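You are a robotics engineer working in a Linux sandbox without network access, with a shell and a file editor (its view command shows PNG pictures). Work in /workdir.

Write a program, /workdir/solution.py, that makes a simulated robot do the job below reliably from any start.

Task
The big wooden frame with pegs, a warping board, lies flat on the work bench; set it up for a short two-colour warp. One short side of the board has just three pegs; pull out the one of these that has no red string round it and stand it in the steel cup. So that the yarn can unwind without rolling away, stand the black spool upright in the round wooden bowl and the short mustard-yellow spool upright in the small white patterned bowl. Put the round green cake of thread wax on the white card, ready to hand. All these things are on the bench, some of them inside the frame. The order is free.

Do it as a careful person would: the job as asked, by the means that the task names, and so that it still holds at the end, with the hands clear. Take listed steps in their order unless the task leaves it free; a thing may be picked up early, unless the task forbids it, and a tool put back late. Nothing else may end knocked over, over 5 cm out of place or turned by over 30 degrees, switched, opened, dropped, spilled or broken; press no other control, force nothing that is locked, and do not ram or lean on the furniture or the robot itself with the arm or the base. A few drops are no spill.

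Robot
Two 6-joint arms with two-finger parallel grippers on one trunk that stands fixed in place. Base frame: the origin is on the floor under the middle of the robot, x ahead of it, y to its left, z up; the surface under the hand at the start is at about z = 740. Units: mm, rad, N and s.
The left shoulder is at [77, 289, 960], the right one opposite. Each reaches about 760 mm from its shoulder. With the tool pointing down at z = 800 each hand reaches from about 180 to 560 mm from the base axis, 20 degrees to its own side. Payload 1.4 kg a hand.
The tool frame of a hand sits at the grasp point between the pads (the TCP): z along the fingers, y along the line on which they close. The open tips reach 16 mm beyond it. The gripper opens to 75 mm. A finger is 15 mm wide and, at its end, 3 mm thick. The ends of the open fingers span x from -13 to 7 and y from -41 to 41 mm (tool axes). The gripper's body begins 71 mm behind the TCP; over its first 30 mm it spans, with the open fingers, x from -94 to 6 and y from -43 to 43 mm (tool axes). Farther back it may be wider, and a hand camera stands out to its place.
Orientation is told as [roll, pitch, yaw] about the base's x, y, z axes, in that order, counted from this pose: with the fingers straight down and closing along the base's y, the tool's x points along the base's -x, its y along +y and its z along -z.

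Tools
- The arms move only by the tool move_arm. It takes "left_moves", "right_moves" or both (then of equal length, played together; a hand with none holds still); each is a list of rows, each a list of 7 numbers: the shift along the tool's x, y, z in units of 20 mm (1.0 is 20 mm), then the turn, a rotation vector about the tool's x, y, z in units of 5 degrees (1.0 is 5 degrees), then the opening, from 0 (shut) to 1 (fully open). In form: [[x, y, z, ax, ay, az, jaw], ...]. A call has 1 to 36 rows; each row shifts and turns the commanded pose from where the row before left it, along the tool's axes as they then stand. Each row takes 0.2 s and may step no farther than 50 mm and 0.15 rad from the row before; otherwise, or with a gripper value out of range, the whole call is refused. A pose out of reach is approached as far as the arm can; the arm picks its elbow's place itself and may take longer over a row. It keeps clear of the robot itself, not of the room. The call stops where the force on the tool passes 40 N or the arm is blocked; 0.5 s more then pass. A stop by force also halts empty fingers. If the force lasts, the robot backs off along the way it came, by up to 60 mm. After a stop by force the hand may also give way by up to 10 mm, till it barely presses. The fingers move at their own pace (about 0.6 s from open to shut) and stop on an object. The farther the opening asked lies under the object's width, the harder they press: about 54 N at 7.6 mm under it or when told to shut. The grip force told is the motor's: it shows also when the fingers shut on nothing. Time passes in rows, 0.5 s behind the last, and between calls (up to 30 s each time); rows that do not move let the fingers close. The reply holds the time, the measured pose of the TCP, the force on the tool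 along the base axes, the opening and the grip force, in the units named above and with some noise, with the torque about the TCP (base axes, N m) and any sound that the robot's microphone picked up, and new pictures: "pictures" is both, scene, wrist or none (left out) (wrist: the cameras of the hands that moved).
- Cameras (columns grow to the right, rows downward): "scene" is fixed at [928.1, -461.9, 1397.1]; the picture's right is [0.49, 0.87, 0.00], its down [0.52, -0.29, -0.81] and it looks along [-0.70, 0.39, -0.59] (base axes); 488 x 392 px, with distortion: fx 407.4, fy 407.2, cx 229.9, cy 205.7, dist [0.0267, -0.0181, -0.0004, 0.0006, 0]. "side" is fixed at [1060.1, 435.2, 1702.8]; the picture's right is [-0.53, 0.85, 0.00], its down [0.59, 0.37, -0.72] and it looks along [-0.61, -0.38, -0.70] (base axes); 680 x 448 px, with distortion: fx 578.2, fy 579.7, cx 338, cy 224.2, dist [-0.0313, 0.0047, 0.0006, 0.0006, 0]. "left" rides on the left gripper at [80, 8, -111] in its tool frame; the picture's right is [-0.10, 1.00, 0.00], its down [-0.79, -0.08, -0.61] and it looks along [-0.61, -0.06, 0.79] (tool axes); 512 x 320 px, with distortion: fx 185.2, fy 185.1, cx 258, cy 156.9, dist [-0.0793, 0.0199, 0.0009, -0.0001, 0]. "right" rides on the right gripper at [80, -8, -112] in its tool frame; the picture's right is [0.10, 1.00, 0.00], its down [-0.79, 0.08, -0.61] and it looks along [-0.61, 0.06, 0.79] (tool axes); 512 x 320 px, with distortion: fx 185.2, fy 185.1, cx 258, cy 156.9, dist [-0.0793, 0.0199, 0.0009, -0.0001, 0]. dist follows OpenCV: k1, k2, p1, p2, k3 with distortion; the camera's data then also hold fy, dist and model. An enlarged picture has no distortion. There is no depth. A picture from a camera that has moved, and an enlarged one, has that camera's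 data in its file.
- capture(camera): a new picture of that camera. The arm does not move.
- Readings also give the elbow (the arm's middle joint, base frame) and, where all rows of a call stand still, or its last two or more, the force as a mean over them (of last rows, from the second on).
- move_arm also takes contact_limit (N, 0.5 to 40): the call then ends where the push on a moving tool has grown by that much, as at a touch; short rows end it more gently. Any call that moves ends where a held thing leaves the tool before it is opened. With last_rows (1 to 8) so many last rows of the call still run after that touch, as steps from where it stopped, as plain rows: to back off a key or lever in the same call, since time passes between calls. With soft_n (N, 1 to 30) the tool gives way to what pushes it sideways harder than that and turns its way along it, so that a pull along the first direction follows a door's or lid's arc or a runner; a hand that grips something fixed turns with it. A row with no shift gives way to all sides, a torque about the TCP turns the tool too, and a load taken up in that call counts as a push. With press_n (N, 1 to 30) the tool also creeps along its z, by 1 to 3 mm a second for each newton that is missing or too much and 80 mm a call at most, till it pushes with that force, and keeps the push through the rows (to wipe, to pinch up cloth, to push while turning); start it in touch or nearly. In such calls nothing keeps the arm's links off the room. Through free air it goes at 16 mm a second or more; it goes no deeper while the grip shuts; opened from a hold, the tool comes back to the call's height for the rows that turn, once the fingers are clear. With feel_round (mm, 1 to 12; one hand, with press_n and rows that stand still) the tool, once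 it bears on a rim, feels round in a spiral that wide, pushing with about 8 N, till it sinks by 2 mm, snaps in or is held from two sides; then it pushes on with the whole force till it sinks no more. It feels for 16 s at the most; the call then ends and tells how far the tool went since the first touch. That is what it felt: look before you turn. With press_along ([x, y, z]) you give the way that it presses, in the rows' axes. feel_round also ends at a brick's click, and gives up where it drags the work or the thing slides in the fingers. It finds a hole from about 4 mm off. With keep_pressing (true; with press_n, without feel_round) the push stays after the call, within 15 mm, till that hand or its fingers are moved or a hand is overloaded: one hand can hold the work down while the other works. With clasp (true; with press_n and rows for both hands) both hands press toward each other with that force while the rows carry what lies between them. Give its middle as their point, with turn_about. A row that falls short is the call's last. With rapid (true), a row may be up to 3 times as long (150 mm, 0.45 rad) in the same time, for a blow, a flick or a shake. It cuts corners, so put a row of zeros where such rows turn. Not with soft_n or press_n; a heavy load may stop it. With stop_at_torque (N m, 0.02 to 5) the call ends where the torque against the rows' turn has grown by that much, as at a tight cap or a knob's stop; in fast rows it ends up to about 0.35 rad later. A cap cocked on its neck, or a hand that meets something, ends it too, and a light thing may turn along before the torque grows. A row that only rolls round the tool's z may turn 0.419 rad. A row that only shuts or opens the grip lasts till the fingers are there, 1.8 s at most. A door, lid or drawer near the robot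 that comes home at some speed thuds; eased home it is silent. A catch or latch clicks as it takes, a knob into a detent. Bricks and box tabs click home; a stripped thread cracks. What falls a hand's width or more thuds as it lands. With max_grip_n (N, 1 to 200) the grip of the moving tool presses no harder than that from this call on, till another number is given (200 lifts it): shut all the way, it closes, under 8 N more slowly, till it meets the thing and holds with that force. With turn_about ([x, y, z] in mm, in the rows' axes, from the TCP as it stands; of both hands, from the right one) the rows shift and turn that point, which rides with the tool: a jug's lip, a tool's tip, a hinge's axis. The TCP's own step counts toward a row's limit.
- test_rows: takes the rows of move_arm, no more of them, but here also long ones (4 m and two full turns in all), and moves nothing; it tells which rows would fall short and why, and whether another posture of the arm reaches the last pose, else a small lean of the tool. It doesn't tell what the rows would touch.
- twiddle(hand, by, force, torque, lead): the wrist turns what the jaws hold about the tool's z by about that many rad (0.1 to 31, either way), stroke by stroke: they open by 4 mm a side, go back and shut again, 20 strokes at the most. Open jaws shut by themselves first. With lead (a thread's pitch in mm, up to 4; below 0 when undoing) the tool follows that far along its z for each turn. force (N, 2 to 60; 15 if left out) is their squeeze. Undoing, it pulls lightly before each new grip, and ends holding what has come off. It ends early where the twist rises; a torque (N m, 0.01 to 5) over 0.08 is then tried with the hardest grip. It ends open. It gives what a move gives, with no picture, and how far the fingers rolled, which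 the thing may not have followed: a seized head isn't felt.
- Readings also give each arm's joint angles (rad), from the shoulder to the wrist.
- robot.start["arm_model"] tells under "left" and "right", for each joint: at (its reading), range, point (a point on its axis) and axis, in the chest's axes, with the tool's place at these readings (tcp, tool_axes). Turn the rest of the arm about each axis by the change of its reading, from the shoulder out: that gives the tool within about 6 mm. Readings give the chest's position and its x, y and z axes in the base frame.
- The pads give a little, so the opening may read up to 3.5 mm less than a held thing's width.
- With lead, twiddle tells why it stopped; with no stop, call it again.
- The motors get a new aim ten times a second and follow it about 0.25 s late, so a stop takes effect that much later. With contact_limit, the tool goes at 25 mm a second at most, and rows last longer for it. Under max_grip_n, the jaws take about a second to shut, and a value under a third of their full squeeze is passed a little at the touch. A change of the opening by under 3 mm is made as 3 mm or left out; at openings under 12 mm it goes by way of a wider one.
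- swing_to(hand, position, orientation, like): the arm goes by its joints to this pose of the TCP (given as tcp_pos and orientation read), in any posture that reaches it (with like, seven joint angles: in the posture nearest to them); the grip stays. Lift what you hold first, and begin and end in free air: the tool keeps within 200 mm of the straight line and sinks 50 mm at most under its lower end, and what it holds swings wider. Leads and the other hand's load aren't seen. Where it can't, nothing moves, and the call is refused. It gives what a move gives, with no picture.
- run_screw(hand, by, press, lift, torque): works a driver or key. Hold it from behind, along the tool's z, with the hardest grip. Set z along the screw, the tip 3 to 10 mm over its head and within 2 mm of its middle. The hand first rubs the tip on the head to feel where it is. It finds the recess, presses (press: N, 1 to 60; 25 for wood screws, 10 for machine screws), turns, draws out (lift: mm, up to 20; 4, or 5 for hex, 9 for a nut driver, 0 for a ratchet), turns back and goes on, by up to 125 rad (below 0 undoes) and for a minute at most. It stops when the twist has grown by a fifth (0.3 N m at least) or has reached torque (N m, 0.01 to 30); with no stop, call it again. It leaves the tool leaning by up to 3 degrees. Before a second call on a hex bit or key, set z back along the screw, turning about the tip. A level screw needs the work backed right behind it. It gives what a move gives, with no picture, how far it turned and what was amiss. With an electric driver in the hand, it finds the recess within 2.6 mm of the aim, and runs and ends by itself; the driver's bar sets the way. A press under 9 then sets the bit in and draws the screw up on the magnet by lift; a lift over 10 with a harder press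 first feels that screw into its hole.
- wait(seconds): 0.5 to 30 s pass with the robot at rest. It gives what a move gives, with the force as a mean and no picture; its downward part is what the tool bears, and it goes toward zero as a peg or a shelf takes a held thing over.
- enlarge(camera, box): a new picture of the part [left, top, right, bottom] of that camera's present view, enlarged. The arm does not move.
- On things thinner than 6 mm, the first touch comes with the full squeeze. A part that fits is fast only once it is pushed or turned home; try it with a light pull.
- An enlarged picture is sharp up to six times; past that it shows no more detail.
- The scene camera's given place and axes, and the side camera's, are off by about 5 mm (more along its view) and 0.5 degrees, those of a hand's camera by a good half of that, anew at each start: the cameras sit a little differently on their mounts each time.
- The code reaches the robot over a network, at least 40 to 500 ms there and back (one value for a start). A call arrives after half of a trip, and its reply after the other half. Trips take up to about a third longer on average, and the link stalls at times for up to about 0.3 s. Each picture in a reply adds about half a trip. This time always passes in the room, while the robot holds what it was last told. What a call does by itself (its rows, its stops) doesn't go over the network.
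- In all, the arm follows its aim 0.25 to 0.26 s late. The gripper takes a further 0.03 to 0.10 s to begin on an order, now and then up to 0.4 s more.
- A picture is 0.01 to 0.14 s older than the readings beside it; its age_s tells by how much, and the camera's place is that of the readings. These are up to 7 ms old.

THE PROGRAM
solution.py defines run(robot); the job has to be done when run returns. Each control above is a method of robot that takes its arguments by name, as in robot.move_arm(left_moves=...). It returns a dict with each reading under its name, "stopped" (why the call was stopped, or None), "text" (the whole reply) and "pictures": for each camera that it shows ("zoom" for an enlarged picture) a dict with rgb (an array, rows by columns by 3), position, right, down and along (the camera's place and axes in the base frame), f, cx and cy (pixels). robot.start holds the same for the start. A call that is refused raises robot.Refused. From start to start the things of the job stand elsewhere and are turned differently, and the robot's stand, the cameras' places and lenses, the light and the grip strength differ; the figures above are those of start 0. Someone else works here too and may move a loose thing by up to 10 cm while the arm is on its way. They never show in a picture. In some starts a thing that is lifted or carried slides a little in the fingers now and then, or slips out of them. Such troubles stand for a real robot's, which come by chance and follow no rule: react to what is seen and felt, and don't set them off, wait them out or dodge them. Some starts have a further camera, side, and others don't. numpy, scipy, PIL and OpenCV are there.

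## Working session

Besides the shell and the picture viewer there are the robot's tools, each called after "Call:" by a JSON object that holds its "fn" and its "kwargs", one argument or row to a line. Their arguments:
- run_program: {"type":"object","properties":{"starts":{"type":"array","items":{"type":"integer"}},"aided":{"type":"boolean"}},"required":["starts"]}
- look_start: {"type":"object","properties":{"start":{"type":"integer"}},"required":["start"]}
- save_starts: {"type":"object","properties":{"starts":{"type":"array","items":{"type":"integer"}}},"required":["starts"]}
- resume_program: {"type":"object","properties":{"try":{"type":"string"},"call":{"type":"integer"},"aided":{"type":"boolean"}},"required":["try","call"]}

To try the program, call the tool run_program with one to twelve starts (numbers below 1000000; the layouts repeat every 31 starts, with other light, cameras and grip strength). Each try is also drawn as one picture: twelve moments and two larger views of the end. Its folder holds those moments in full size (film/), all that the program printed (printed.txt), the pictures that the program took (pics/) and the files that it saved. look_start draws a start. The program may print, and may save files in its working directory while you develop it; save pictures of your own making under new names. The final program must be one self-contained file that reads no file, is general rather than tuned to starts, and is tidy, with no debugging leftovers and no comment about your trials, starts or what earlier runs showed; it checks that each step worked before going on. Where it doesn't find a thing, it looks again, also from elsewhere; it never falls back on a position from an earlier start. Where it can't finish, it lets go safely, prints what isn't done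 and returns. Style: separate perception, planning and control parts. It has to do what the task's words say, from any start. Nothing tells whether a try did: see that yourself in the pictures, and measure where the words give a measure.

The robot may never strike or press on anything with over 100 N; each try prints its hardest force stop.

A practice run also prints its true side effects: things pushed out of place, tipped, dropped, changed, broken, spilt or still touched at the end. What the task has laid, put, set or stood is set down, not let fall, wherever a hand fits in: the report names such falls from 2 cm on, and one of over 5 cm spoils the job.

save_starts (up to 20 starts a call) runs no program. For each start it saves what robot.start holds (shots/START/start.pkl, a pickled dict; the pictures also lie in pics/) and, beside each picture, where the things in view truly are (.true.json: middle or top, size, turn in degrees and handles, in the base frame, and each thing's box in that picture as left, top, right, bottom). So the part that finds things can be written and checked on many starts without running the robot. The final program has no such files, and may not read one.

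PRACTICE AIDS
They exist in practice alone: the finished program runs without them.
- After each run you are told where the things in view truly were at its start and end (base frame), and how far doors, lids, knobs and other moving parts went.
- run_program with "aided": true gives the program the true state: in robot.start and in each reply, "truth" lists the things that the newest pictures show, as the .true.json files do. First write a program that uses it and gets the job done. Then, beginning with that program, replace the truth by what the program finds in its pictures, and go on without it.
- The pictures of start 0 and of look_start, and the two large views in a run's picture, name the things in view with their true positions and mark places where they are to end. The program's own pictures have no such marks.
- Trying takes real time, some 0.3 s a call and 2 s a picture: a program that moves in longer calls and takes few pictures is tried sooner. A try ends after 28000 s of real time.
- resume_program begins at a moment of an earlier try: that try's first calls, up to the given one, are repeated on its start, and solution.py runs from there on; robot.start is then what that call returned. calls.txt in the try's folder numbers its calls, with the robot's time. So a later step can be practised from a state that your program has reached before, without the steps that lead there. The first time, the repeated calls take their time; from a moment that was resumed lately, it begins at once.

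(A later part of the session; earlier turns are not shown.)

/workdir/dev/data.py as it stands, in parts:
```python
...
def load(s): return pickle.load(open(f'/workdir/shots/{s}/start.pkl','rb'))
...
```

```bash
cd /workdir; cat parts/2_view.py; cat dev/calib.py; cat dev/data.py; cat dev/kin.py; cat solution.py; cat dev/build.sh
```

```text
# ======================================================================================
# Perception: single pictures
# ======================================================================================

Edges = namedtuple("Edges", "points offsets quality gradients")


class View:
    """A picture with its lens, the camera's estimated pose and the parts that the robot hides."""

    def __init__(self, picture, pose=None):
        axes = np.column_stack([picture["right"], picture["down"], picture["along"]])
        self.told_pose = frame(Rotation.from_matrix(axes).as_matrix(), picture["position"])
        self.pose = self.told_pose if pose is None else pose
        self.pivot = self.eye
        self.focal = np.array([picture["f"], picture.get("fy", picture["f"])])
        self.centre = np.array([picture["cx"], picture["cy"]]) - 0.5
        self.distortion = np.array(picture.get("dist", np.zeros(5)))
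        self.rgb = cv2.GaussianBlur(np.asarray(picture["rgb"], np.float32), (0, 0), 0.7)
        self.size = np.array(self.rgb.shape[1::-1])
        logs = np.log(self.rgb + 6)
        self.tint = logs - logs[..., 1:2] * np.float32([1, 0, 1])
        self.tint = self.tint[..., [0, 2, 1]]
        self.bench_tint = np.array([0.27, -0.42, 4.7])
        self.robot = np.zeros(self.rgb.shape[:2], np.uint8)
        self._likeness = {}

    @property
    def eye(self):
        return self.pose[:3, 3]

    def project(self, points):
        """Pixels of the points, and whether they lie in the picture."""
        local = to_local(self.pose, points)
        flat = local[..., :2] / np.maximum(local[..., 2:], 1e-3)
        x, y = flat[..., 0], flat[..., 1]
        k1, k2, p1, p2 = self.distortion[:4]
        r2 = np.minimum(x * x + y * y, 4)
        skew = np.stack([2 * p1 * x * y + p2 * (r2 + 2 * x * x), p1 * (r2 + 2 * y * y) + 2 * p2 * x * y], -1)
        pixels = (flat * (1 + r2 * (k1 + k2 * r2))[..., None] + skew * (r2 < 4)[..., None])
        pixels = pixels * self.focal + self.centre
        inside = (local[..., 2] > 15) & (r2 < 3.5) & ((pixels > 2) & (pixels < self.size - 3)).all(-1)
        return pixels, inside

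    def scale(self, point):
        """Pixels per mm at the point."""
        return self.focal[0] / np.linalg.norm(point - self.eye)

    @staticmethod
    def sample(image, pixels):
        count, width = pixels.size // 2, 1024
        places = np.zeros((count // width + 1, width, 2), np.float32)
        places.reshape(-1, 2)[:count] = np.clip(pixels.reshape(-1, 2), -9, 9999)
        values = cv2.remap(image, places, None, cv2.INTER_LINEAR, borderMode=cv2.BORDER_REPLICATE)
        return values.reshape((-1,) + image.shape[2:])[:count].reshape(pixels.shape[:-1] + image.shape[2:])

    def visible(self, points, cover):
        pixels, inside = self.project(points)
        return pixels, inside & (self.sample(cover, pixels) == 0)

    def balance(self, expected):
        """Takes the bench's colour in this picture as the reference for all other colours."""
        pixels, seen = self.visible(grid(np.arange(230, 700, 6), np.arange(-520, 520, 6), [BENCH_Z]), self.robot)
        tints = self.sample(self.tint, pixels[seen])
        self.bench_tint = expected
        for width in (0.08, 0.06, 0.05, 0.04, 0.04):
            weights = np.exp(-0.5 * (((tints - self.bench_tint) / [width, 1.5 * width, 0.45]) ** 2).sum(1))
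            self.bench_tint = (weights @ tints + 20 * expected) / (weights.sum() + 20)
        self._likeness = {}

    def likeness(self, colour):
        """For each pixel, from 0 to 1, how well it matches the named colour."""
        if colour not in self._likeness:
            mean, spread = COLOURS[colour]
            off = (self.tint - np.float32(self.bench_tint + mean)) / np.float32(spread)
            self._likeness[colour] = 1 / (1 + ((off * off).sum(-1) / 6) ** 2)
        return self._likeness[colour]

    def paint(self, mask, vertices, value=255):
        """Fills the outline of a convex solid into the mask."""
        points = silhouette(None, vertices, self.eye, 96).points
        points = points[to_local(self.pose, points)[:, 2] > 15]
        if len(points) > 2:
            pixels = np.clip(self.project(points)[0], -3000, 3000)
            cv2.fillPoly(mask, [np.round(pixels).astype(np.int32)], value)

    def paint_spheres(self, mask, spheres):
        local = to_local(self.pose, spheres[:, :3])
        pixels = self.project(spheres[:, :3])[0]
        for pixel, depth, radius in zip(pixels, local[:, 2], spheres[:, 3]):
            if depth > 30 and np.abs(pixel).max() < 3000:
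                cv2.circle(mask, (int(pixel[0]), int(pixel[1])), int(self.focal[0] * radius / depth) + 1, 255, -1)

    def edges(self, outline, cover, reach):
        """Looks across the outline, up to reach pixels, for the border of the outline's colour."""
        pixels, seen = self.visible(outline.points, cover)
        points, pixels = outline.points[seen], pixels[seen]
        if not len(points):
            return Edges(points, np.zeros(0), np.zeros(0), points)
        slopes = (self.project(points[:, None] + 0.1 * np.eye(3))[0] - pixels[:, None]) / 0.1
        along = unit(np.einsum("ni,nij->nj", outline.tangents[seen], slopes))
        normals = along[:, ::-1] * [1, -1]
        normals *= np.sign(np.einsum("ni,nij,nj->n", outline.outward[seen], slopes, normals))[:, None]

        steps = np.arange(-np.ceil(reach) - 3, np.ceil(reach) + 3.1, 0.5)
        strips = (pixels[:, None, None] + steps[:, None, None] * normals[:, None, None]
                  + np.array([-1, 0, 1])[:, None] * along[:, None, None])
        rgb = self.sample(self.rgb, strips).mean(2)
        like = self.sample(self.likeness(outline.colour), strips).mean(2)
        red, green, blue = np.moveaxis((rgb[:, 5:-3] - rgb[:, 3:-5]) / ((rgb[:, 8:] + rgb[:, :-8]) / 2 + 10), -1, 0)
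        strength = np.sqrt(9 * (red - green) ** 2 + 4 * (blue - green) ** 2 + green ** 2)
        fitting = np.clip(like[:, :-8] - like[:, 8:], 0, 1) + 0.15 * like[:, :-8] + 0.05
        steps = steps[5:-5]
        before, peak, after = strength[:, :-2], strength[:, 1:-1], strength[:, 2:]
        quality = ((peak >= before) & (peak > after)) * np.minimum(peak / 0.15, 1) * fitting[:, 1:-1]
        best = np.arange(len(points)), np.argmax(quality * np.exp(-0.85 * (steps / reach) ** 2), 1)
        bend = np.minimum(before[best] - 2 * peak[best] + after[best], -1e-9)
        offsets = steps[best[1]] + np.clip(0.25 * (before[best] - after[best]) / bend, -0.5, 0.5)
        return Edges(points, offsets, np.minimum(quality[best], 1), np.einsum("nij,nj->ni", slopes, normals))


def slack(turn, shift):
    """Standard deviations of a pose about and along the base's axes, as the factor of a covariance."""
    return np.diag(np.concatenate([np.broadcast_to(turn, 3), np.broadcast_to(shift, 3)]).astype(float))


def refine(sights, free, reaches):
    """Moves the free cameras and bodies till the outlines lie on the edges in the pictures.

    sights lists (view, body, cover); free maps a view or body to the factor of its prior covariance.
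    Returns the factor-space covariance that is left for each of them.
    """
    first = {item: (item.pose, item.pivot.copy()) for item in free}
    ends = np.cumsum([factor.shape[1] for factor in free.values()])
    slots = {item: slice(end - free[item].shape[1], end) for item, end in zip(free, ends)}
    state, information = np.zeros(ends[-1]), np.eye(ends[-1])
    for reach in reaches:
        rows, offsets, quality, noise = [], [], [], []
        for view, body, cover in sights:
            for outline in body.outlines(view.eye):
                edges = view.edges(outline, cover, reach)
                row = np.zeros((len(edges.offsets), len(state)))
                for item, sign in ((body, 1), (view, -1)):
                    if item in free:
                        lever = np.cross(edges.points - first[item][1], edges.gradients)
                        row[:, slots[item]] = sign * np.hstack([lever, edges.gradients]) @ free[item]
                rows.append(row)
                offsets.append(edges.offsets)
                quality.append(edges.quality)
                noise.append(np.hypot(max(0.5, reach / 3), 0.5 * np.linalg.norm(edges.gradients, axis=1)))
        if not rows:
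            break
        rows, offsets, quality, noise = map(np.concatenate, (rows, offsets, quality, noise))
        step = np.zeros(len(state))
        for _ in range(4):
            weights = 0.3 * quality / (noise ** 2 + (offsets - rows @ step) ** 2)
            information = rows.T @ (rows * weights[:, None]) + np.eye(len(state))
            step = np.linalg.solve(information, rows.T @ (weights * offsets) - state)
        state += step
        for item, (pose, pivot) in first.items():
            item.pose = twisted(pose, free[item] @ state[slots[item]], pivot)
    left = np.linalg.inv(information)
    return {item: left[slot, slot] for item, slot in slots.items()}


def edge_support(view, body, cover):
    """The share of the body's outline that is in sight, and how well the picture bears that part out."""
    outlines = body.outlines(view.eye)
    found = [view.edges(outline, cover, 3) for outline in outlines]
    quality = np.concatenate([edges.quality for edges in found])
    offsets = np.concatenate([edges.offsets for edges in found])
    allowed = np.hypot(1.2, 1.2 * np.concatenate([np.linalg.norm(edges.gradients, axis=1) for edges in found]))
    share = len(quality) / sum(len(outline.points) for outline in outlines)
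    return share, float(np.sum(np.minimum(2.5 * quality, 1) * (np.abs(offsets) < allowed)) / max(len(quality), 1))


def colour_support(view, shape, rotation, feet, cover):
    """For the shape at each of the places: the share in sight, and how much its colour stands out."""
    vertices = (shape.mouth if shape.mouth_colour else shape.vertices) @ rotation.T
    middle = vertices.mean(0)
    vertices = vertices[::3] - middle if len(vertices) > 12 else vertices - middle
    middles = feet + middle
    first, second = across(unit(middles - view.eye))
    spokes = ring(1, 0, 12)
    outward = spokes[:, :1] * first[:, None] + spokes[:, 1:2] * second[:, None]
    rim = vertices[np.argmax(outward.astype(np.float32) @ vertices.T.astype(np.float32), -1)]
    rim = (rim + np.roll(rim, 1, axis=1) * 0.15) / 1.15
    means, shares = [], []
    for offsets in (np.hstack([0.8 * rim, 0.4 * rim[:, ::2]]), rim + 9 * outward):
        pixels, seen = view.visible(middles[:, None] + offsets, cover)
        like = view.sample(view.likeness(shape.mouth_colour or shape.colour), pixels)
        means.append(((like * seen).sum(1) + 0.3) / (seen.sum(1) + 1))
        shares.append(seen.mean(1))
    return np.minimum(*shares), means[0] - means[1]


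def frame_contrast(view, board, moves):
    """How well the rails stand out in the picture if the frame is moved in each of these ways."""
    points, weights = board.probes(view.eye)
    like = cv2.GaussianBlur(view.likeness("beech"), (0, 0), 1.5) - 0.4
    scores = []
    for chunk in np.array_split(moves, len(moves) // 1000 + 1):
        pixels, seen = view.visible(points @ chunk[:, :3, :3].transpose(0, 2, 1) + chunk[:, None, :3, 3], view.robot)
        scores.append((view.sample(like, pixels) * seen) @ weights / len(weights))
    return np.concatenate(scores)

import prog as P, numpy as np, cv2, pickle
from prog import *; from data import load,truth,names
np.set_printoptions(precision=2,suppress=True,linewidth=200)
def board_at(o): return Board(shifted(FRAME_AT_REST,[o[0]-68.1,o[1]-3.3,0]))
def reading(r,h): return frame(tool_axes(*r[h+'_orientation']),r[h+'_tcp_pos'])
NM={'cup':'cup','black spool':'black','mustard spool':'mustard','wooden bowl':'wood','white bowl':'white','wax':'wax','card':'card'}
def bodies(T):
    o=np.array(T['peg']['centre'][:2]); out={}
    rel={'cup':(-20,244),'black':(-10,404),'wood':(120,334),'wax':(40,144),'card':(130,214)}
    for n,k in NM.items():
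        xy=o+rel[k] if k in rel else T[k]['centre'][:2]
        out[n]=Body(n,frame(spin([0,0,np.radians(4)]),[*xy,740]))
    return out
def mk(pic,r,cam,T):
    v=View(pic); v.cam=cam; v.T=T; v.board=board_at(T['peg']['centre']); v.bodies=bodies(T); v.r={k:a for k,a in r.items() if k not in('pictures','text','truth','arm_model')}
    if cam in SIDES:
        t=reading(r,cam); v.pivot=t[:3,3].copy(); v.read=t
        for s in(-1,1): v.paint(v.robot,to_world(t,finger_vertices(r[cam+'_width'],s)))
        v.paint(v.robot,to_world(t,grid([-94,6],[-64,64],[-68,-135]))); v.robot=cv2.dilate(v.robot,np.ones((9,9)))
    v.balance(np.array([.27,-.42,4.7]))
    if cam in SIDES:
        g=np.radians(np.arange(-9,9.1,1.5)); W=grid(g,g,g); Q=spin(W); M=np.tile(np.eye(4),(len(W),1,1)); M[:,:3,:3]=Q; M[:,:3,3]=v.pivot-Q@v.pivot
        v.pose=inverse(M[frame_contrast(v,v.board,M).argmax()])@v.pose
        for i in range(2): refine([(v,v.board,v.robot)],{v:slack(.04,6)},(8,6,4) if i==0 else (4,3,2))
    else: refine([(v,v.board,v.robot)],{v:slack(.006,5)},(5,4,3,2))
    return v
def cover(v,b):
    m=v.robot.copy()
    for o in v.bodies.values():
        if o is not b and o.name!='card' and (b is v.board or b.name=='card' or np.linalg.norm(o.middle-v.eye)<np.linalg.norm(b.middle-v.eye)): v.paint(m,to_world(o.pose,o.shape.vertices))
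    return cv2.dilate(m,np.ones((3,3)))
def show(v,bs,s=2):
    im=cv2.resize(np.clip(v.rgb,0,255).astype(np.uint8),None,fx=s,fy=s,interpolation=cv2.INTER_CUBIC)
    for b in bs:
        for o in b.outlines(v.eye):
            u,ok=v.visible(o.points,cover(v,b))
            for a in u[ok]: cv2.circle(im,tuple(((a+.5)*s*4).astype(int)),4,(0,255,255),-1,cv2.LINE_AA,2)
    return im
def allviews():
    V=[]
    for s in range(31):
        d=load(s); T=truth(s)
        for cam in('scene','side','left','right'):
            if (s+(cam in('scene','left')))%2==0 or cam in SIDES and s%3==0: V.append(mk(d['pictures'][cam],d,cam,T))
    for run,s in(('003_start0',0),('004_start24',24)):
        log=pickle.load(open(f'../runs/{run}/log.pkl','rb')); T=truth(s); st=log[0][1]
        F={c:mk(st['pictures'][c],st,c,T) for c in('scene','side')}
        for i,(k,r) in enumerate(log):
            if k in SIDES: V.append(mk(r['pictures'][k],r,k,T)); V[-1].run=run
            if k=='zoom' and i<(16 if s==0 else 13):
                z=r['pictures']['zoom']; f=[f for f in F.values() if np.allclose(f.told_pose[:3,3],z['position'])][0]
                v=View(z,f.pose); v.cam='zoom'; v.board=f.board; v.bodies=f.bodies; v.bench_tint=f.bench_tint; V.append(v)
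    return V
if __name__=='__main__':
    V=allviews()
    prof={'cup':[(30,0),(33.5,5),(34.5,115)],'black spool':[(14,0),(18,6),(21.5,18),(20.5,96),(17,106),(10,113)],'mustard spool':[(16,0),(21,5),(23.5,15),(21.5,60),(17.5,70),(10,77)],
      'wooden bowl':[(28,0),(44,16),(54,36),(59,59)],'white bowl':[(30,0),(40,10),(45,28),(49.5,56)],'wax':[(18,0),(19.5,2),(19,13),(17,16)]}
    prof={k:np.array(p,float) for k,p in prof.items()}
    for it in range(6):
        for v in V:
            v.C={b:cover(v,b) for b in [v.board,*v.bodies.values()]}
            refine([(v,b,c) for b,c in v.C.items()],{v:slack(.002,1.5) if v.cam not in SIDES else slack(.02,4)},(6,4,3) if v.cam=='zoom' else (3,2))
        for n,p in prof.items():
            A=[];y=[];w=[]
            for v in V:
                b=v.bodies[n]; e=v.edges(b.outlines(v.eye)[0],v.C[b],6 if v.cam=='zoom' else 2.5)
                if not len(e.points): continue
                l=e.points-b.foot; gr=np.sum(e.gradients*unit(l*[1,1,0]),1)
                A.append(np.stack([np.interp(l[:,2],p[:,1],k) for k in np.eye(len(p))],1)*gr[:,None]); y.append(e.offsets); w.append(e.quality/(.25+.25*np.sum(e.gradients**2,1)+e.offsets**2))
            A,y,w=map(np.concatenate,(A,y,w)); d=np.linalg.solve(A.T@(A*w[:,None])+np.eye(len(p))*3,A.T@(w*y)); p[:,0]+=d
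            SHAPES[n].vertices=turned(p)
            if it==5: print(n,p.round(1).tolist(),d)
    # board residuals per edge
    R={}
    for v in V:
        if v.cam=='zoom': continue
        for o in v.board.outlines(v.eye):
            e=v.edges(o,v.C[v.board],2.5); l=to_local(v.board.pose,e.points); g=e.gradients@v.board.pose[:3,:3]
            for a,gg,off,q in zip(l,g,e.offsets,e.quality):
                if o.colour=='hole': H=np.vstack([PEG_HOLES,OTHER_HOLES]); k=('hole',int(np.linalg.norm(H-a,axis=1).argmin()))
                else:
                    i=int(box_distance(np.maximum(RAILS[:,0]-a,a-RAILS[:,1])).argmin()); k=('rail',i,int(round(a[1 if i<2 else 0])),int(round(a[2])))
                R.setdefault(k,[]).append([*gg,off,q])
    for k in sorted(R):
        a=np.array(R[k]); w=a[:,4]/(.3+a[:,3]**2); A=a[:,:3]; print(k,len(a),round(a[:,4].mean(),2),np.linalg.solve(A.T@(A*w[:,None])+np.eye(3)*3,A.T@(w*a[:,3])))
    for n in NM:
        D=[]
        for v in V:
            b=Body(n,v.bodies[n].pose); c=v.C[v.bodies[n]]
            if edge_support(v,b,c)[0]<.7: continue
            refine([(v,b,c)],{b:slack([0,0,.1*(n=='card')],[5,5,0])},(4,3,2)); D.append([*(b.foot-v.bodies[n].foot)[:2],edge_support(v,b,c)[1],colour_support(v,b.shape,b.pose[:3,:3],b.foot[None],c)[1][0]])
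        D=np.array(D); print(n,len(D),*np.percentile(D,[2,15,50,85,98],axis=0).T)
    Z=[v for v in V if v.cam=='zoom']
    a=[cv2.resize(show(v,[v.board,*v.bodies.values()],1),(488,392)) for v in Z[:6]+Z[15:21]+Z[21:25]]
    cv2.imwrite('../viz/a.png',np.vstack([np.hstack(a[i:i+4]) for i in range(0,16,4)])[...,::-1])
    out=[(v.run,v.cam,v.r,v.told_pose,v.pose) for v in V if hasattr(v,'run')]; pickle.dump(out,open('poses.pkl','wb'))
import pickle,json,glob,numpy as np
def load(s): return pickle.load(open(f'/workdir/shots/{s}/start.pkl','rb'))
def names(things):
    T={}
    for t in things:
        if 'centre' in t and 'size' in t:
            n=t['name']
            if n=='yarn spool': n='black' if t['size'][2]>95 else 'mustard'
            n={'idle peg':'peg','steel cup':'cup','wooden bowl':'wood','patterned bowl':'white','wax cake':'wax','warp card':'card'}.get(n,n)
            T[n]=t
    return T
def truth(s):
    T={}
    for f in glob.glob(f'/workdir/shots/{s}/pics/*.true.json'): T.update(names(json.load(open(f))['things']))
    return T
import numpy as np, pickle
from scipy.spatial.transform import Rotation as Rot
DOWN=np.diag([-1.,1,-1])
def rot(a,t):
    x,y,z=a; K=np.array([[0,-z,y],[z,0,-x],[-y,x,0]])
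    return np.eye(3)+np.sin(t)*K+(1-np.cos(t))*K@K
def toolR(heading,tilt): return Rot.from_euler('xyz',[0,-tilt,heading]).as_matrix()@DOWN
class Arm:
    def __init__(s,start,side):
        m=start['arm_model'][side]; C=np.array(start['chest axes']).T; c=np.array(start['chest position'])
        k=[i for i in range(7) if m['range'][i][1]>m['range'][i][0]]; s.k=k
        s.q0=np.array(m['at'])[k]; s.lim=np.array(m['range'])[k]
        s.pt=np.array(m['point'])[k]@C.T+c; s.ax=np.array(m['axis'])[k]@C.T; s.ax/=np.linalg.norm(s.ax,axis=1)[:,None]
        s.p0=C@m['tcp']+c; s.R0=Rot.from_matrix(C@np.array(m['tool_axes']).T).as_matrix()
    def fk(s,q):
        R=np.eye(3);t=np.zeros(3);P=[];A=[]
        for i in range(6):
            P.append(R@s.pt[i]+t);A.append(R@s.ax[i])
            r=rot(s.ax[i],q[i]-s.q0[i]); t=t+R@(s.pt[i]-r@s.pt[i]); R=R@r
        return R@s.p0+t,R@s.R0,np.array(P),np.array(A)
    def ik(s,p,R,q=None,m=0.0):
        q=s.q0.copy() if q is None else q.copy()
        for it in range(60):
            pp,RR,P,A=s.fk(q)
            e=np.r_[p-pp,200*Rot.from_matrix(R@RR.T).as_rotvec()]
            if np.linalg.norm(e)<0.3: return q
            J=np.vstack([np.cross(A,pp-P).T,200*A.T])
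            d=np.linalg.solve(J.T@J+100*np.eye(6),J.T@e); d*=min(1,0.4/np.abs(d).max())
            q=np.clip(q+d,s.lim[:,0]+m,s.lim[:,1]-m)
        return None
def load(s): return pickle.load(open(f'/workdir/shots/{s}/start.pkl','rb'))
if __name__=='__main__':
    st=load(0); np.set_printoptions(precision=2,suppress=True)
    for side in('left','right'):
        a=Arm(st,side); p,R,P,A=a.fk(a.q0); print(p,R,(P-p)@R)
    a=Arm(st,'left')
    for z in (748,830,900,1030):
      for tilt in (0,10,20,30,40,50,60,75):
        ok=[(r,a.ik(np.array([60+r,300,z]),toolR(0,np.radians(tilt)))) for r in range(100,800,10)]
        ok=[o for o in ok if o[1] is not None]
        r2=[r for r,q in ok if q[2]<2.7]
        print(z,tilt,(ok[0][0],ok[-1][0],r2[-1],ok[0][1],ok[-1][1]) if ok else None)
import numpy as np, pickle, os, sys, time
from scipy.spatial.transform import Rotation as Rot
DOWN=np.diag([-1.,1,-1])
def toolR(heading,tilt): return Rot.from_euler('xyz',[0,-tilt,heading],degrees=True).as_matrix()@DOWN
def pose(r,h): return np.array(r[h+'_tcp_pos']),Rot.from_euler('xyz',r[h+'_orientation']).as_matrix()@DOWN
def rows(p0,R0,p1,R1,jaw,step=30):
    rv=Rot.from_matrix(R0.T@R1).as_rotvec()
    n=int(max(1,np.ceil(np.linalg.norm(p1-p0)/step),np.ceil(np.linalg.norm(rv)/0.1)))
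    out=[];R=R0
    for i in range(n):
        out.append([*(R.T@(p1-p0)/n/20),*(np.degrees(rv/n)/5),jaw]); R=R@Rot.from_rotvec(rv/n).as_matrix()
    return [[float(v) for v in r] for r in out]
def proj(c,X):
    d=np.array(X)-c['position']; z=d@c['along']
    return c['cx']+c['f']*(d@c['right'])/z,c['cy']+c['f']*(d@c['down'])/z,c['f']/z
def run(robot):
    print(os.getcwd(),os.path.exists('/workdir/dev/kin.py'),os.cpu_count())
    log=[('start',robot.start)]
    T=robot.start['truth']; print(type(T),T if len(str(T))<300 else str(T)[:300])
    cmd={h:pose(robot.start,h) for h in('left','right')}
    def go(h,p,hd,tl,jaw=1,pics='both'):
        p=np.array(p,float);R=toolR(hd,tl)
        r=robot.move_arm(**{h+'_moves':rows(*cmd[h],p,R,jaw)},pictures=pics); cmd[h]=(p,R)
        pm,Rm=pose(r,h)
        print(h,p,hd,tl,'err',(pm-p).round(1),np.degrees(Rot.from_matrix(Rm@R.T).as_rotvec()).round(1),r[h+'_force'],r['stopped'],r['time_s'],list(r['pictures']))
        log.append((h,r)); return r

    T={('black' if t['size'][2]>95 else 'must') if t['name']=='yarn spool' else t['name']:np.array(t['centre']) for t in T if 'centre' in t and 'size' in t}
    def zoom(cam,X,s,c=None):
        c=c or robot.start['pictures'][cam]; h,w=c['rgb'].shape[:2]
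        u,v,k=proj(c,X); b=[int(max(0,u-s*k)),int(max(0,v-s*k)),int(min(w,u+s*k)),int(min(h,v+s*k))]
        try: r=robot.enlarge(camera=cam,box=b); r['cam']=cam; log.append(('zoom',r))
        except robot.Refused as e: print('refused',b,e)
    for cam in('scene','side'):
        for n,s in(('must',60),('patterned bowl',75),('black',80),('wooden bowl',85),('steel cup',85),('wax cake',50)): zoom(cam,T[n],s)
    go('left',(300,300,980),0,0)
    m=T['must']
    go('right',(m[0]+20,-450,950),0,0)
    for j in(1,.6,.2):
        r=go('right',(m[0],-470,830),-20,0,j,'wrist'); r=robot.enlarge(camera='right',box=[110,100,400,280]); r['cam']='right'; log.append(('zoom',r))
    r=go('right',(m[0],-470,930),-20,0,1)
    for hd,tl in((0,0),(70,0),(-60,30)):
        r=go('right',(330,-330,980),hd,tl,1)
        p,R=pose(r,'right')
        for cam in('scene','side'): zoom(cam,p+R@[-10,0,-100],170)
    r=go('right',(330,-330,980),0,0,1)
    r=go('right',(m[0]-20,m[1],900),0,30,1)
    r=go('right',(m[0]-40,m[1],830),0,45,1)
    r=go('right',(m[0]-50,m[1],800),0,55,1)
    r=go('right',(m[0]-20,m[1],920),0,30,1)
    b=T['black']
    r=go('left',(b[0]-20,b[1],950),0,30)
    r=go('left',(b[0]-40,b[1],880),0,40)
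    r=go('left',(b[0]-20,b[1],950),0,30)
    pickle.dump(log,open('log.pkl','wb'))
cat /workdir/parts/[0-9]_*.py > /workdir/dev/prog.py
```

```bash
cd /workdir; cat runs/004_start24/printed.txt; cat runs/003_start0/printed.txt | head -60; cat shots/0/pics/000_scene.true.json | head -c 3000; python -c "
import pickle
d=pickle.load(open('shots/0/start.pkl','rb')); print(d.keys()); print(d['arm_model']); print(d['text'])
print({k:(v if k!='rgb' else v.shape) for k,v in d['pictures']['left'].items()})"
```

```text
/workdir/runs/004_start24 True 2
<class 'list'> [{'name': 'idle peg', 'centre': [480.0, -144.0, 863.0], 'size': [15.0, 15.0, 176.0], 'yaw': -90.0, 'tilt': 2, 'foot_top_z': [775.0, 951.0]}, {'name': 'steel cup', 'top': [460.0, 100.0, 744.0], 'size': [45.0, 45.0], 'yaw': -90.0}, {'name': 'yarn spool', 'centre': [470.0, 260.0, 797.0], 'size': [44.0,
left [300. 300. 980.] 0 0 err [ 2.1 -2.8 -1.5] [ 0.3  0.1 -0. ] [2.3, -0.2, -0.3] None 4.7 ['scene', 'left']
right [ 360. -450.  950.] 0 0 err [-4.2 -1.   1.9] [-0.1  0.3  0. ] [-7.2, 3.8, -2.3] None 6.5 ['scene', 'right']
right [ 340. -470.  830.] -20 0 err [ 2.9 -1.3  7.4] [-0.5 -0.4  0.7] [0.8, 0.0, 2.4] None 8.3 ['right']
right [ 340. -470.  830.] -20 0 err [ 2.6 -1.4  7.2] [-0.5 -0.4  0.6] [-0.4, 0.9, 1.0] None 9.8 ['right']
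right [ 340. -470.  830.] -20 0 err [ 2.5 -1.4  7.2] [-0.4 -0.4  0.6] [-0.3, 0.1, 0.5] None 11.1 ['right']
right [ 340. -470.  930.] -20 0 err [-2.3  1.8 -6. ] [0.1 0.7 0.3] [0.3, 0.8, -2.1] None 12.9 ['scene', 'right']
right [ 330. -330.  980.] 0 0 err [-3.8  2.8 -2.4] [0.1 0.7 0.3] [-0.5, -1.3, -2.1] None 14.7 ['scene', 'right']
right [ 330. -330.  980.] 70 0 err [ 0.8 -1.1 -0.4] [ 0.2  0.1 -0.6] [-0.8, -0.2, -1.1] None 18.6 ['scene', 'right']
right [ 330. -330.  980.] -60 30 err [ 2.4 -0.2 -0.3] [ 0.5 -0.2 -0. ] [-0.2, -1.3, -0.1] None 24.8 ['scene', 'right']
right [ 330. -330.  980.] 0 0 err [-1.4  0.2 -0.1] [-0.3 -0.2 -0.2] [-4.5, 1.0, -2.9] None 28.5 ['scene', 'right']
right [ 320. -341.  900.] 0 30 err [1.5 0.4 1.3] [-0.1  0.1 -0.3] [3.2, 0.5, 2.3] None 30.6 ['scene', 'right']
right [ 300. -341.  830.] 0 45 err [ 7.5 -0.5 13.2] [ 0.1  2.7 -0.1] [3.0, -1.5, -1.5] None 32.2 ['scene', 'right']
right [ 290. -341.  800.] 0 55 err [17.6 -0.6 43.5] [ 0.1 12.6 -0.1] [3.5, 0.1, 0.6] None 33.2 ['scene', 'right']
right [ 320. -341.  920.] 0 30 err [39.   2.2 30.5] [ 0.3 12.8  0.1] [-6.9, -0.5, -2.6] None 35.0 ['scene', 'right']
left [450. 260. 950.] 0 30 err [-1.8 -1.8  6.5] [-0.2 -0.3 -0.1] [-4.4, 0.8, -0.1] None 37.0 ['scene', 'left']
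left [430. 260. 880.] 0 40 err [ 0.1  0.  -2.4] [-0.2  0.4 -0.1] [4.2, 0.6, -0.1] None 38.4 ['scene', 'left']
left [450. 260. 950.] 0 30 err [-3.3 -0.1  0.8] [ 0.2 -0.5 -0. ] [-5.9, 0.5, -2.2] None 39.8 ['scene', 'left']
/workdir/runs/003_start0 True 2
<class 'list'> [{'name': 'idle peg', 'centre': [380.0, -144.0, 863.0], 'size': [15.0, 15.0, 176.0], 'yaw': -90.0, 'tilt': 2, 'foot_top_z': [775.0, 951.0]}, {'name': 'steel cup', 'top': [360.0, 100.0, 744.0], 'size': [45.0, 45.0], 'yaw': -90.0}, {'name': 'yarn spool', 'centre': [370.0, 260.0, 797.0], 'size': [44.0,
[181, 179, 289, 287] {'position': array([ 928.1, -461.9, 1397.1]), 'right': array([0.4864, 0.8737, 0.    ]), 'down': array([ 0.5161, -0.2873, -0.8069]), 'along': array([-0.705 ,  0.3925, -0.5907]), 'f': 1477.9, 'cx': 225.5, 'cy': 96.8, 'age_s': 0.095, 'rgb': (392, 488, 3)} None
[86, 235, 141, 290] {'position': array([ 928.1, -461.9, 1397.1]), 'right': array([0.4864, 0.8737, 0.    ]), 'down': array([ 0.5161, -0.2873, -0.8069]), 'along': array([-0.705 ,  0.3925, -0.5907]), 'f': 2901.4, 'cx': 1071.2, 'cy': -208.3, 'age_s': 0.095, 'rgb': (392, 488, 3)} None
[133, 259, 207, 334] {'position': array([ 928.1, -461.9, 1397.1]), 'right': array([0.4864, 0.8737, 0.    ]), 'down': array([ 0.5161, -0.2873, -0.8069]), 'along': array([-0.705 ,  0.3925, -0.5907]), 'f': 2131.8, 'cx': 556.9, 'cy': -278.6, 'age_s': 0.095, 'rgb': (392, 488, 3)} None
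[340, 169, 403, 232] {'position': array([ 928.1, -461.9, 1397.1]), 'right': array([0.4864, 0.8737, 0.    ]), 'down': array([ 0.5161, -0.2873, -0.8069]), 'along': array([-0.705 ,  0.3925, -0.5907]), 'f': 2538.6, 'cx': -635.0, 'cy': 227.8, 'age_s': 0.104, 'rgb': (392, 488, 3)} None
[351, 211, 425, 285] {'position': array([ 928.1, -461.9, 1397.1]), 'right': array([0.4864, 0.8737, 0.    ]), 'down': array([ 0.5161, -0.2873, -0.8069]), 'along': array([-0.705 ,  0.3925, -0.5907]), 'f': 2163.5, 'cx': -591.5, 'cy': -28.4, 'age_s': 0.084, 'rgb': (392, 488, 3)} None
[284, 182, 355, 253] {'position': array([ 928.1, -461.9, 1397.1]), 'right': array([0.4864, 0.8737, 0.    ]), 'down': array([ 0.5161, -0.2873, -0.8069]), 'along': array([-0.705 ,  0.3925, -0.5907]), 'f': 2248.5, 'cx': -249.4, 'cy': 130.5, 'age_s': 0.08, 'rgb': (392, 488, 3)} None
[277, 221, 376, 320] {'position': array([ 928.1, -461.9, 1397.1]), 'right': array([0.4864, 0.8737, 0.    ]), 'down': array([ 0.5161, -0.2873, -0.8069]), 'along': array([-0.705 ,  0.3925, -0.5907]), 'f': 1614.3, 'cx': -137.6, 'cy': -60.7, 'age_s': 0.08, 'rgb': (392, 488, 3)} None
refused [228, 243, 387, 402] 402 is not a number from 0 to 392
[224, 165, 329, 270] {'position': array([1060.1,  435.2, 1702.8]), 'right': array([-0.5323,  0.8466,  0.    ]), 'down': array([ 0.5895,  0.3706, -0.7177]), 'along': array([-0.6076, -0.382 , -0.6964]), 'f': 2476.1, 'cx': 603.7, 'cy': 253.2, 'age_s': 0.088, 'rgb': (449, 680, 3)} None
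[212, 155, 260, 203] {'position': array([1060.1,  435.2, 1702.8]), 'right': array([-0.5323,  0.8466,  0.    ]), 'down': array([ 0.5895,  0.3706, -0.7177]), 'along': array([-0.6076, -0.382 , -0.6964]), 'f': 5399.2, 'cx': 1294.2, 'cy': 646.3, 'age_s': 0.087, 'rgb': (449, 680, 3)} None
[191, 193, 256, 258] {'position': array([1060.1,  435.2, 1702.8]), 'right': array([-0.5323,  0.8466,  0.    ]), 'down': array([ 0.5895,  0.3706, -0.7177]), 'along': array([-0.6076, -0.382 , -0.6964]), 'f': 3996.6, 'cx': 1133.0, 'cy': 215.7, 'age_s': 0.097, 'rgb': (449, 680, 3)} None
[409, 275, 492, 357] {'position': array([1060.1,  435.2, 1702.8]), 'right': array([-0.5323,  0.8466,  0.    ]), 'down': array([ 0.5895,  0.3706, -0.7177]), 'along': array([-0.6076, -0.382 , -0.6964]), 'f': 3159.8, 'cx': -276.2, 'cy': -277.2, 'age_s': 0.08, 'rgb': (449, 680, 3)} None
[340, 311, 431, 402] {'position': array([1060.1,  435.2, 1702.8]), 'right': array([-0.5323,  0.8466,  0.    ]), 'down': array([ 0.5895,  0.3706, -0.7177]), 'along': array([-0.6076, -0.382 , -0.6964]), 'f': 2845.0, 'cx': 105.7, 'cy': -426.1, 'age_s': 0.103, 'rgb': (449, 680, 3)} None
[339, 237, 422, 320] {'position': array([1060.1,  435.2, 1702.8]), 'right': array([-0.5323,  0.8466,  0.    ]), 'down': array([ 0.5895,  0.3706, -0.7177]), 'along': array([-0.6076, -0.382 , -0.6964]), 'f': 3131.8, 'cx': 109.6, 'cy': -69.3, 'age_s': 0.102, 'rgb': (449, 680, 3)} None
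[273, 265, 382, 373] {'position': array([1060.1,  435.2, 1702.8]), 'right': array([-0.5323,  0.8466,  0.    ]), 'down': array([ 0.5895,  0.3706, -0.7177]), 'along': array([-0.6076, -0.382 , -0.6964]), 'f': 2404.6, 'cx': 383.8, 'cy': -169.5, 'age_s': 0.102, 'rgb': (449, 680, 3)} None
[131, 228, 270, 367] {'position': array([1060.1,  435.2, 1702.8]), 'right': array([-0.5323,  0.8466,  0.    ]), 'down': array([ 0.5895,  0.3706, -0.7177]), 'along': array([-0.6076, -0.382 , -0.6964]), 'f': 1862.1, 'cx': 785.0, 'cy': -12.2, 'age_s': 0.092, 'rgb': (449, 680, 3)} None
3.22 times; it has an f, cx and cy of its own
left [330. 200. 980.] 0 0 err [-0.3 -1.  -1.4] [-0.2  0.5 -0.1] [3.6, -0.7, 1.4] None 4.4 ['scene', 'left']
left [400. 200. 980.] 0 0 err [-3.1 -2.   1.4] [-0.2 -0.6 -0. ] [-9.5, 2.1, -3.1] None 5.7 ['scene', 'left']
left [400. 200. 930.] 0 0 err [ 0.7 -3.6  6. ] [-0.3 -0.8 -0.1] [0.3, -1.1, 3.2] None 6.9 ['scene', 'left']
left [400. 200. 930.] 0 20 err [ 0.6  0.4 -2. ] [-0.2  0.6 -0.2] [7.1, -1.4, 0.0] None 8.5 ['scene', 'left']
left [480. 190. 930.] -15 20 err [-0.9 -0.8  2.6] [-0.1 -0.5  0.2] [-7.9, 1.4, -1.5] None 9.8 ['scene', 'left']
left [480. 190. 930.] -15 40 err [-0.2 -0.3 -3.4] [0.1 0.8 0. ] [2.8, -1.1, 1.1] None 11.5 ['scene', 'left']
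left [480.  60. 900.] -30 35 err [-0.3 -0.2  2.8] [-0.6 -0.6  0.3] [-7.0, 4.8, -1.8] None 13.2 ['scene', 'left']
left [420.   0. 880.] -10 10 err [1.9 0.9 4.6] [-0.6 -0.5 -0. ] [-0.1, 1.5, 0.8] None 15.2 ['scene', 'left']
left [420.  20. 980.] -30 20 err [-0.3 -1.5 -7. ] [ 0.4  0.7 -0. ] [6.6, -6.8, 2.0] None 16.8 ['scene', 'left']
left [300. 260. 930.] -10 20 err [-0.9  1.4  0.5] [ 0.1  0.6 -0.1] [4.7, -1.4, 1.6] None 19.6 ['scene', 'left']
left [300. 260. 980.] 20 0 err [-2.2  0.  -0.7] [-0.  -0.3 -0.8] [-5.4, 0.7, -3.4] None 21.7 ['scene', 'left']
left [250. 330. 980.] 0 0 err [ 2.4 -0.8 -0.7] [ 0.1  0.1 -0. ] [3.5, 0.2, 2.3] None 23.3 ['scene', 'left']
time_s: 23.3
left_tcp_pos: [252.4, 329.2, 979.3]
left_orientation: [0.002, 0.002, 0.0]
left_force: [3.5, 0.2, 2.3]
left_moment: [0.0, 0.0, 0.06]
left_width: 75.0
left_finger_force: 0.0
left_joint angles: [-0.122, -0.127, 0.0, 1.948, 1.323, 1.573, -0.122]
left_elbow: [45.9, 297.9, 1222.1]
right_tcp_pos: [252.8, -476.4, 976.9]
right_orientation: [-0.012, 0.002, -0.005]
right_force: [0.0, -0.5, -0.8]
right_moment: [-0.02, 0.02, 0.02]
right_width: 75.0
right_finger_force: 0.1
right_joint angles: [-0.635, 0.084, 0.0, 1.751, 1.302, 1.581, -0.63]
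right_elbow: [94.0, -325.0, 1223.1]
left joints allow a turn about the tool's z of: [2.094, -2.269]
chest position: [0.1, -0.2, 959.9]
chest axes: [[1.0, 0.0, 0.0], [0.0, 1.0, 0.0], [0.0, 0.0, 1.0]]
{'position': array([ 172.5,  337.6, 1091. ]), 'right': array([9.750e-02, 9.952e-01, 7.000e-04]), 'down': array([ 0.7889, -0.0777,  0.6097]), 'along': array([ 0.6068, -0.059 , -0.7926]), 'f': 170.8, 'cx': 257.7, 'cy': 157.7, 'age_s': 0.083, 'rgb': (320, 512, 3)}
{'position': array([ 172.5,  337.6, 1091. ]), 'right': array([9.750e-02, 9.952e-01, 7.000e-04]), 'down': array([ 0.7889, -0.0777,  0.6097]), 'along': array([ 0.6068, -0.0589, -0.7926]), 'f': 342.8, 'cx': 260.0, 'cy': 314.1, 'age_s': 0.106, 'rgb': (320, 512, 3)}
right [ 280. -370.  950.] 0 0 err [ 1.1 -1.3  1.7] [-0.   0.4  0.3] [0.6, -0.7, 0.7] None 25.2 ['scene', 'right']
right [ 252. -371.  880.] -20 0 err [0.2 0.9 1.8] [-0.1  0.2  0.6] [2.4, 0.8, 1.1] None 26.8 ['scene', 'right']
right [ 370. -298.  880.] 0 0 err [-1.7 -0.4  2.4] [-0.  -0.2 -0.4] [-6.6, -0.1, -1.5] None 28.6 ['scene', 'right']
right [ 370. -298.  880.] 0 20 err [ 0.2  0.1 -1.4] [ 0.2  0.4 -0.1] [-0.6, -2.4, -0.5] None 30.4 ['scene', 'right']
right [ 300. -250. 1000.] 20 20 err [-0.5 -2.4 -3.7] [-0.1  0.6 -0.4] [-0.3, -1.9, -3.5] None 32.1 ['scene', 'right']
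right [ 330. -170. 1000.] 25 45 err [0.3 1.6 1.6] [0.  0.3 0.5] [3.2, 0.8, 3.2] None 33.9 ['scene', 'right']
right [ 330. -170.  950.] 25 45 err [0.7 0.9 4.5] [ 0.3 -0.2  0.3] [-0.1, 0.0, 3.1] None 35.0 ['scene', 'right']
{"time_s": 0.0, "things": [{"name": "idle peg", "centre": [380.0, -144.0, 863.0], "size": [15.0, 15.0, 176.0], "yaw": -90.0, "tilt": 2, "foot_top_z": [775.0, 951.0], "box": [232, 196, 242, 258]}, {"name": "steel cup", "top": [360.0, 100.0, 744.0], "size": [45.0, 45.0], "yaw": -90.0}, {"name": "yarn spool", "centre": [370.0, 260.0, 797.0], "size": [44.0, 44.0, 113.0], "yaw": -90.0, "tilt": 0, "foot_top_z": [740.0, 853.0], "box": [361, 179, 388, 223]}, {"name": "wooden bowl", "top": [500.0, 190.0, 747.0], "size": [50.0, 50.0], "yaw": -90.0}, {"name": "yarn spool", "centre": [252.0, -371.0, 779.0], "size": [48.0, 48.0, 77.0], "yaw": 102.0, "tilt": 0, "foot_top_z": [740.0, 817.0], "box": [100, 245, 128, 284]}, {"name": "patterned bowl", "top": [389.0, -298.0, 744.0], "size": [40.0, 40.0], "yaw": 145.0}, {"name": "wax cake", "centre": [420.0, 0.0, 748.0], "size": [39.0, 39.0, 16.0], "yaw": -90.0, "tilt": 0, "foot_top_z": [740.0, 756.0], "box": [292, 256, 309, 271]}, {"name": "warp card", "centre": [510.0, 70.0, 740.0], "size": [127.0, 76.0, 0.0], "yaw": -86.0, "tilt": 0, "foot_top_z": [740.0, 740.0], "box": [318, 259, 386, 304]}, {"name": "steel cup", "centre": [360.0, 100.0, 798.0], "size": [70.0, 68.0, 115.0], "yaw": -90.0, "tilt": 0, "foot_top_z": [740.0, 855.0], "box": [304, 190, 340, 245]}, {"name": "wooden bowl", "centre": [500.0, 190.0, 770.0], "size": [120.0, 117.0, 59.0], "yaw": -90.0, "tilt": 0, "foot_top_z": [740.0, 799.0], "box": [366, 223, 424, 268]}, {"name": "patterned bowl", "centre": [389.0, -298.0, 768.0], "size": [100.0, 98.0, 56.0], "yaw":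 145.0, "tilt": 0, "foot_top_z": [740.0, 796.0], "box": [144, 270, 196, 318]}, {"name": "warping board", "centre": [515.0, 295.0, 776.0], "size": [965.0, 580.0, 41.0], "yaw": -90.0, "tilt": 2, "foot_top_z": [740.0, 812.0], "box": [193, 139, 489, 414]}, {"name": "old warp slip", "centre": [515.0, -75.0, 740.0], "corners": [[558.0, -15.0, 740.0], [483.0, -9.0, 740.0], [472.0, -135.0, 740.0], [547.0, -142.0, 740.0]], "top_z": 741.0, "own_corners": [[483.0, -9.0, 740.0], [472.0, -135.0, 740.0], [547.0, -142.0, 740.0], [558.0, -15.0, 740.0]], "lies_open": 1.0, "box": [282, 285, 328, 323]}, {"name": "zero key", "centre": [562.0, -501.0, 775.0], "moves": "slides", "axis": [0.0, 0.0, -1.0], "now": -0.0, "shut_open": [0.0, 4.0]}, {"name": "end counter", "centre": [550.0, -520.0, 757.0], "size": [70.0, 60.0, 34.0], "yaw": -90.0, "tilt": 0, "foot_top_z": [740.0, 774.0], "box": [61, 399, 97, 413]}, {"name": "count key", "centre": [562.0, -535.0, 775.0], "moves": "slides", "axis": [0.0, 0.0, -1.0], "now": -0.0, "shut_open": [0.0, 4.0]}]}dict_keys(['stopped', 'text', 'time_s', 'left_tcp_pos', 'left_orientation', 'left_force', 'left_moment', 'left_width', 'left_finger_force', 'left_joint angles', 'left_elbow', 'right_tcp_pos', 'right_orientation', 'right_force', 'right_moment', 'right_width', 'right_finger_force', 'right_joint angles', 'right_elbow', 'chest position', 'chest axes', 'pictures', 'arm_model'])
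{'left': {'at': [0.55746, 0.29636, 0.0, 1.48493, 1.35123, 1.56312, 0.55379], 'range': [[-2.58309, 3.01942], [-1.53589, 2.05949], [0.0, 0.0], [0.03491, 3.05433], [-1.53589, 1.53589], [0.03491, 3.10669], [-2.05949, 2.05949]], 'point': [[60.0, 300.0, -40.9], [77.0, 289.4, 0.0], [77.0, 289.4, 0.0], [142.4, 248.6, 252.5], [356.3, 115.2, 260.0], [390.4, 94.0, 186.4], [357.0, 114.5, 150.7]], 'axis': [[0.0, 0.0, -1.0], [0.5291, 0.8486, 0.0], [0.0, 0.0, 0.0], [0.5291, 0.8486, 0.0], [0.5291, 0.8486, 0.0], [0.8485, -0.5291, 0.0092], [-0.0038, 0.0113, 0.9999]], 'slides': [False, False, False, False, False, False, False], 'tcp': [313.5, 113.2, 19.6], 'tool_axes': [[-1.0, 0.0037, -0.0038], [0.0038, 0.9999, -0.0113], [0.0038, -0.0113, -0.9999]]}, 'right': {'at': [-0.63443, 0.08325, 0.0, 1.75144, 1.30132, 1.58162, -0.62937], 'range': [[-2.58309, 3.01942], [-1.53589, 2.05949], [0.0, 0.0], [0.03491, 3.05433], [-1.53589, 1.53589], [0.03491, 3.10669], [-2.05949, 2.05949]], 'point': [[60.0, -300.0, -40.9], [76.1, -311.8, 0.0], [76.1, -311.8, 0.0], [93.8, -324.9, 263.1], [296.9, -474.3, 257.1], [329.0, -498.0, 183.3], [297.2, -475.0, 147.8]], 'axis': [[0.0, 0.0, 1.0], [0.5927, 0.8054, 0.0], [0.0, 0.0, 0.0], [0.5927, 0.8054, 0.0], [0.5927, 0.8054, 0.0], [-0.8054, 0.5927, -0.0055], [-0.002, -0.012, -0.9999]], 'slides': [False, False, False, False, False, False, False], 'tcp': [252.9, -476.4, 16.9], 'tool_axes': [[-1.0, 0.0052, 0.0019], [0.0052, 0.9999, -0.012], [-0.002, -0.012, -0.9999]]}}
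time_s: 0.0
left_tcp_pos: [313.6, 112.9, 979.5]
left_orientation: [-0.01, -0.004, -0.003]
left_force: [0.2, -0.3, -0.4]
left_moment: [-0.03, -0.03, 0.0]
left_width: 75.0
left_finger_force: 0.1
left_joint angles: [0.557, 0.297, 0.0, 1.485, 1.351, 1.564, 0.553]
left_elbow: [141.9, 248.9, 1212.0]
right_tcp_pos: [252.7, -476.4, 976.9]
right_orientation: [-0.012, 0.002, -0.005]
right_force: [0.3, 0.0, 0.8]
right_moment: [0.01, 0.04, -0.03]
right_width: 75.0
right_finger_force: 0.1
right_joint angles: [-0.635, 0.084, 0.0, 1.751, 1.302, 1.581, -0.63]
right_elbow: [94.0, -325.0, 1223.1]
chest position: [0.1, -0.2, 959.9]
chest axes: [[1.0, -0.0002, 0.0], [0.0002, 1.0, 0.0], [0.0, 0.0, 1.0]]
{'position': array([ 233.1,  123.1, 1090.7]), 'right': array([ 0.1012,  0.9948, -0.0115]), 'down': array([ 0.7846, -0.0727,  0.6157]), 'along': array([ 0.6116, -0.0714, -0.7879]), 'f': 185.2, 'cx': 258.0, 'cy': 156.9, 'fy': 185.1, 'dist': array([-0.0793,  0.0199,  0.0009, -0.0001,  0.    ]), 'model': 'radial', 'age_s': 0.106, 'rgb': (320, 512, 3)}
```

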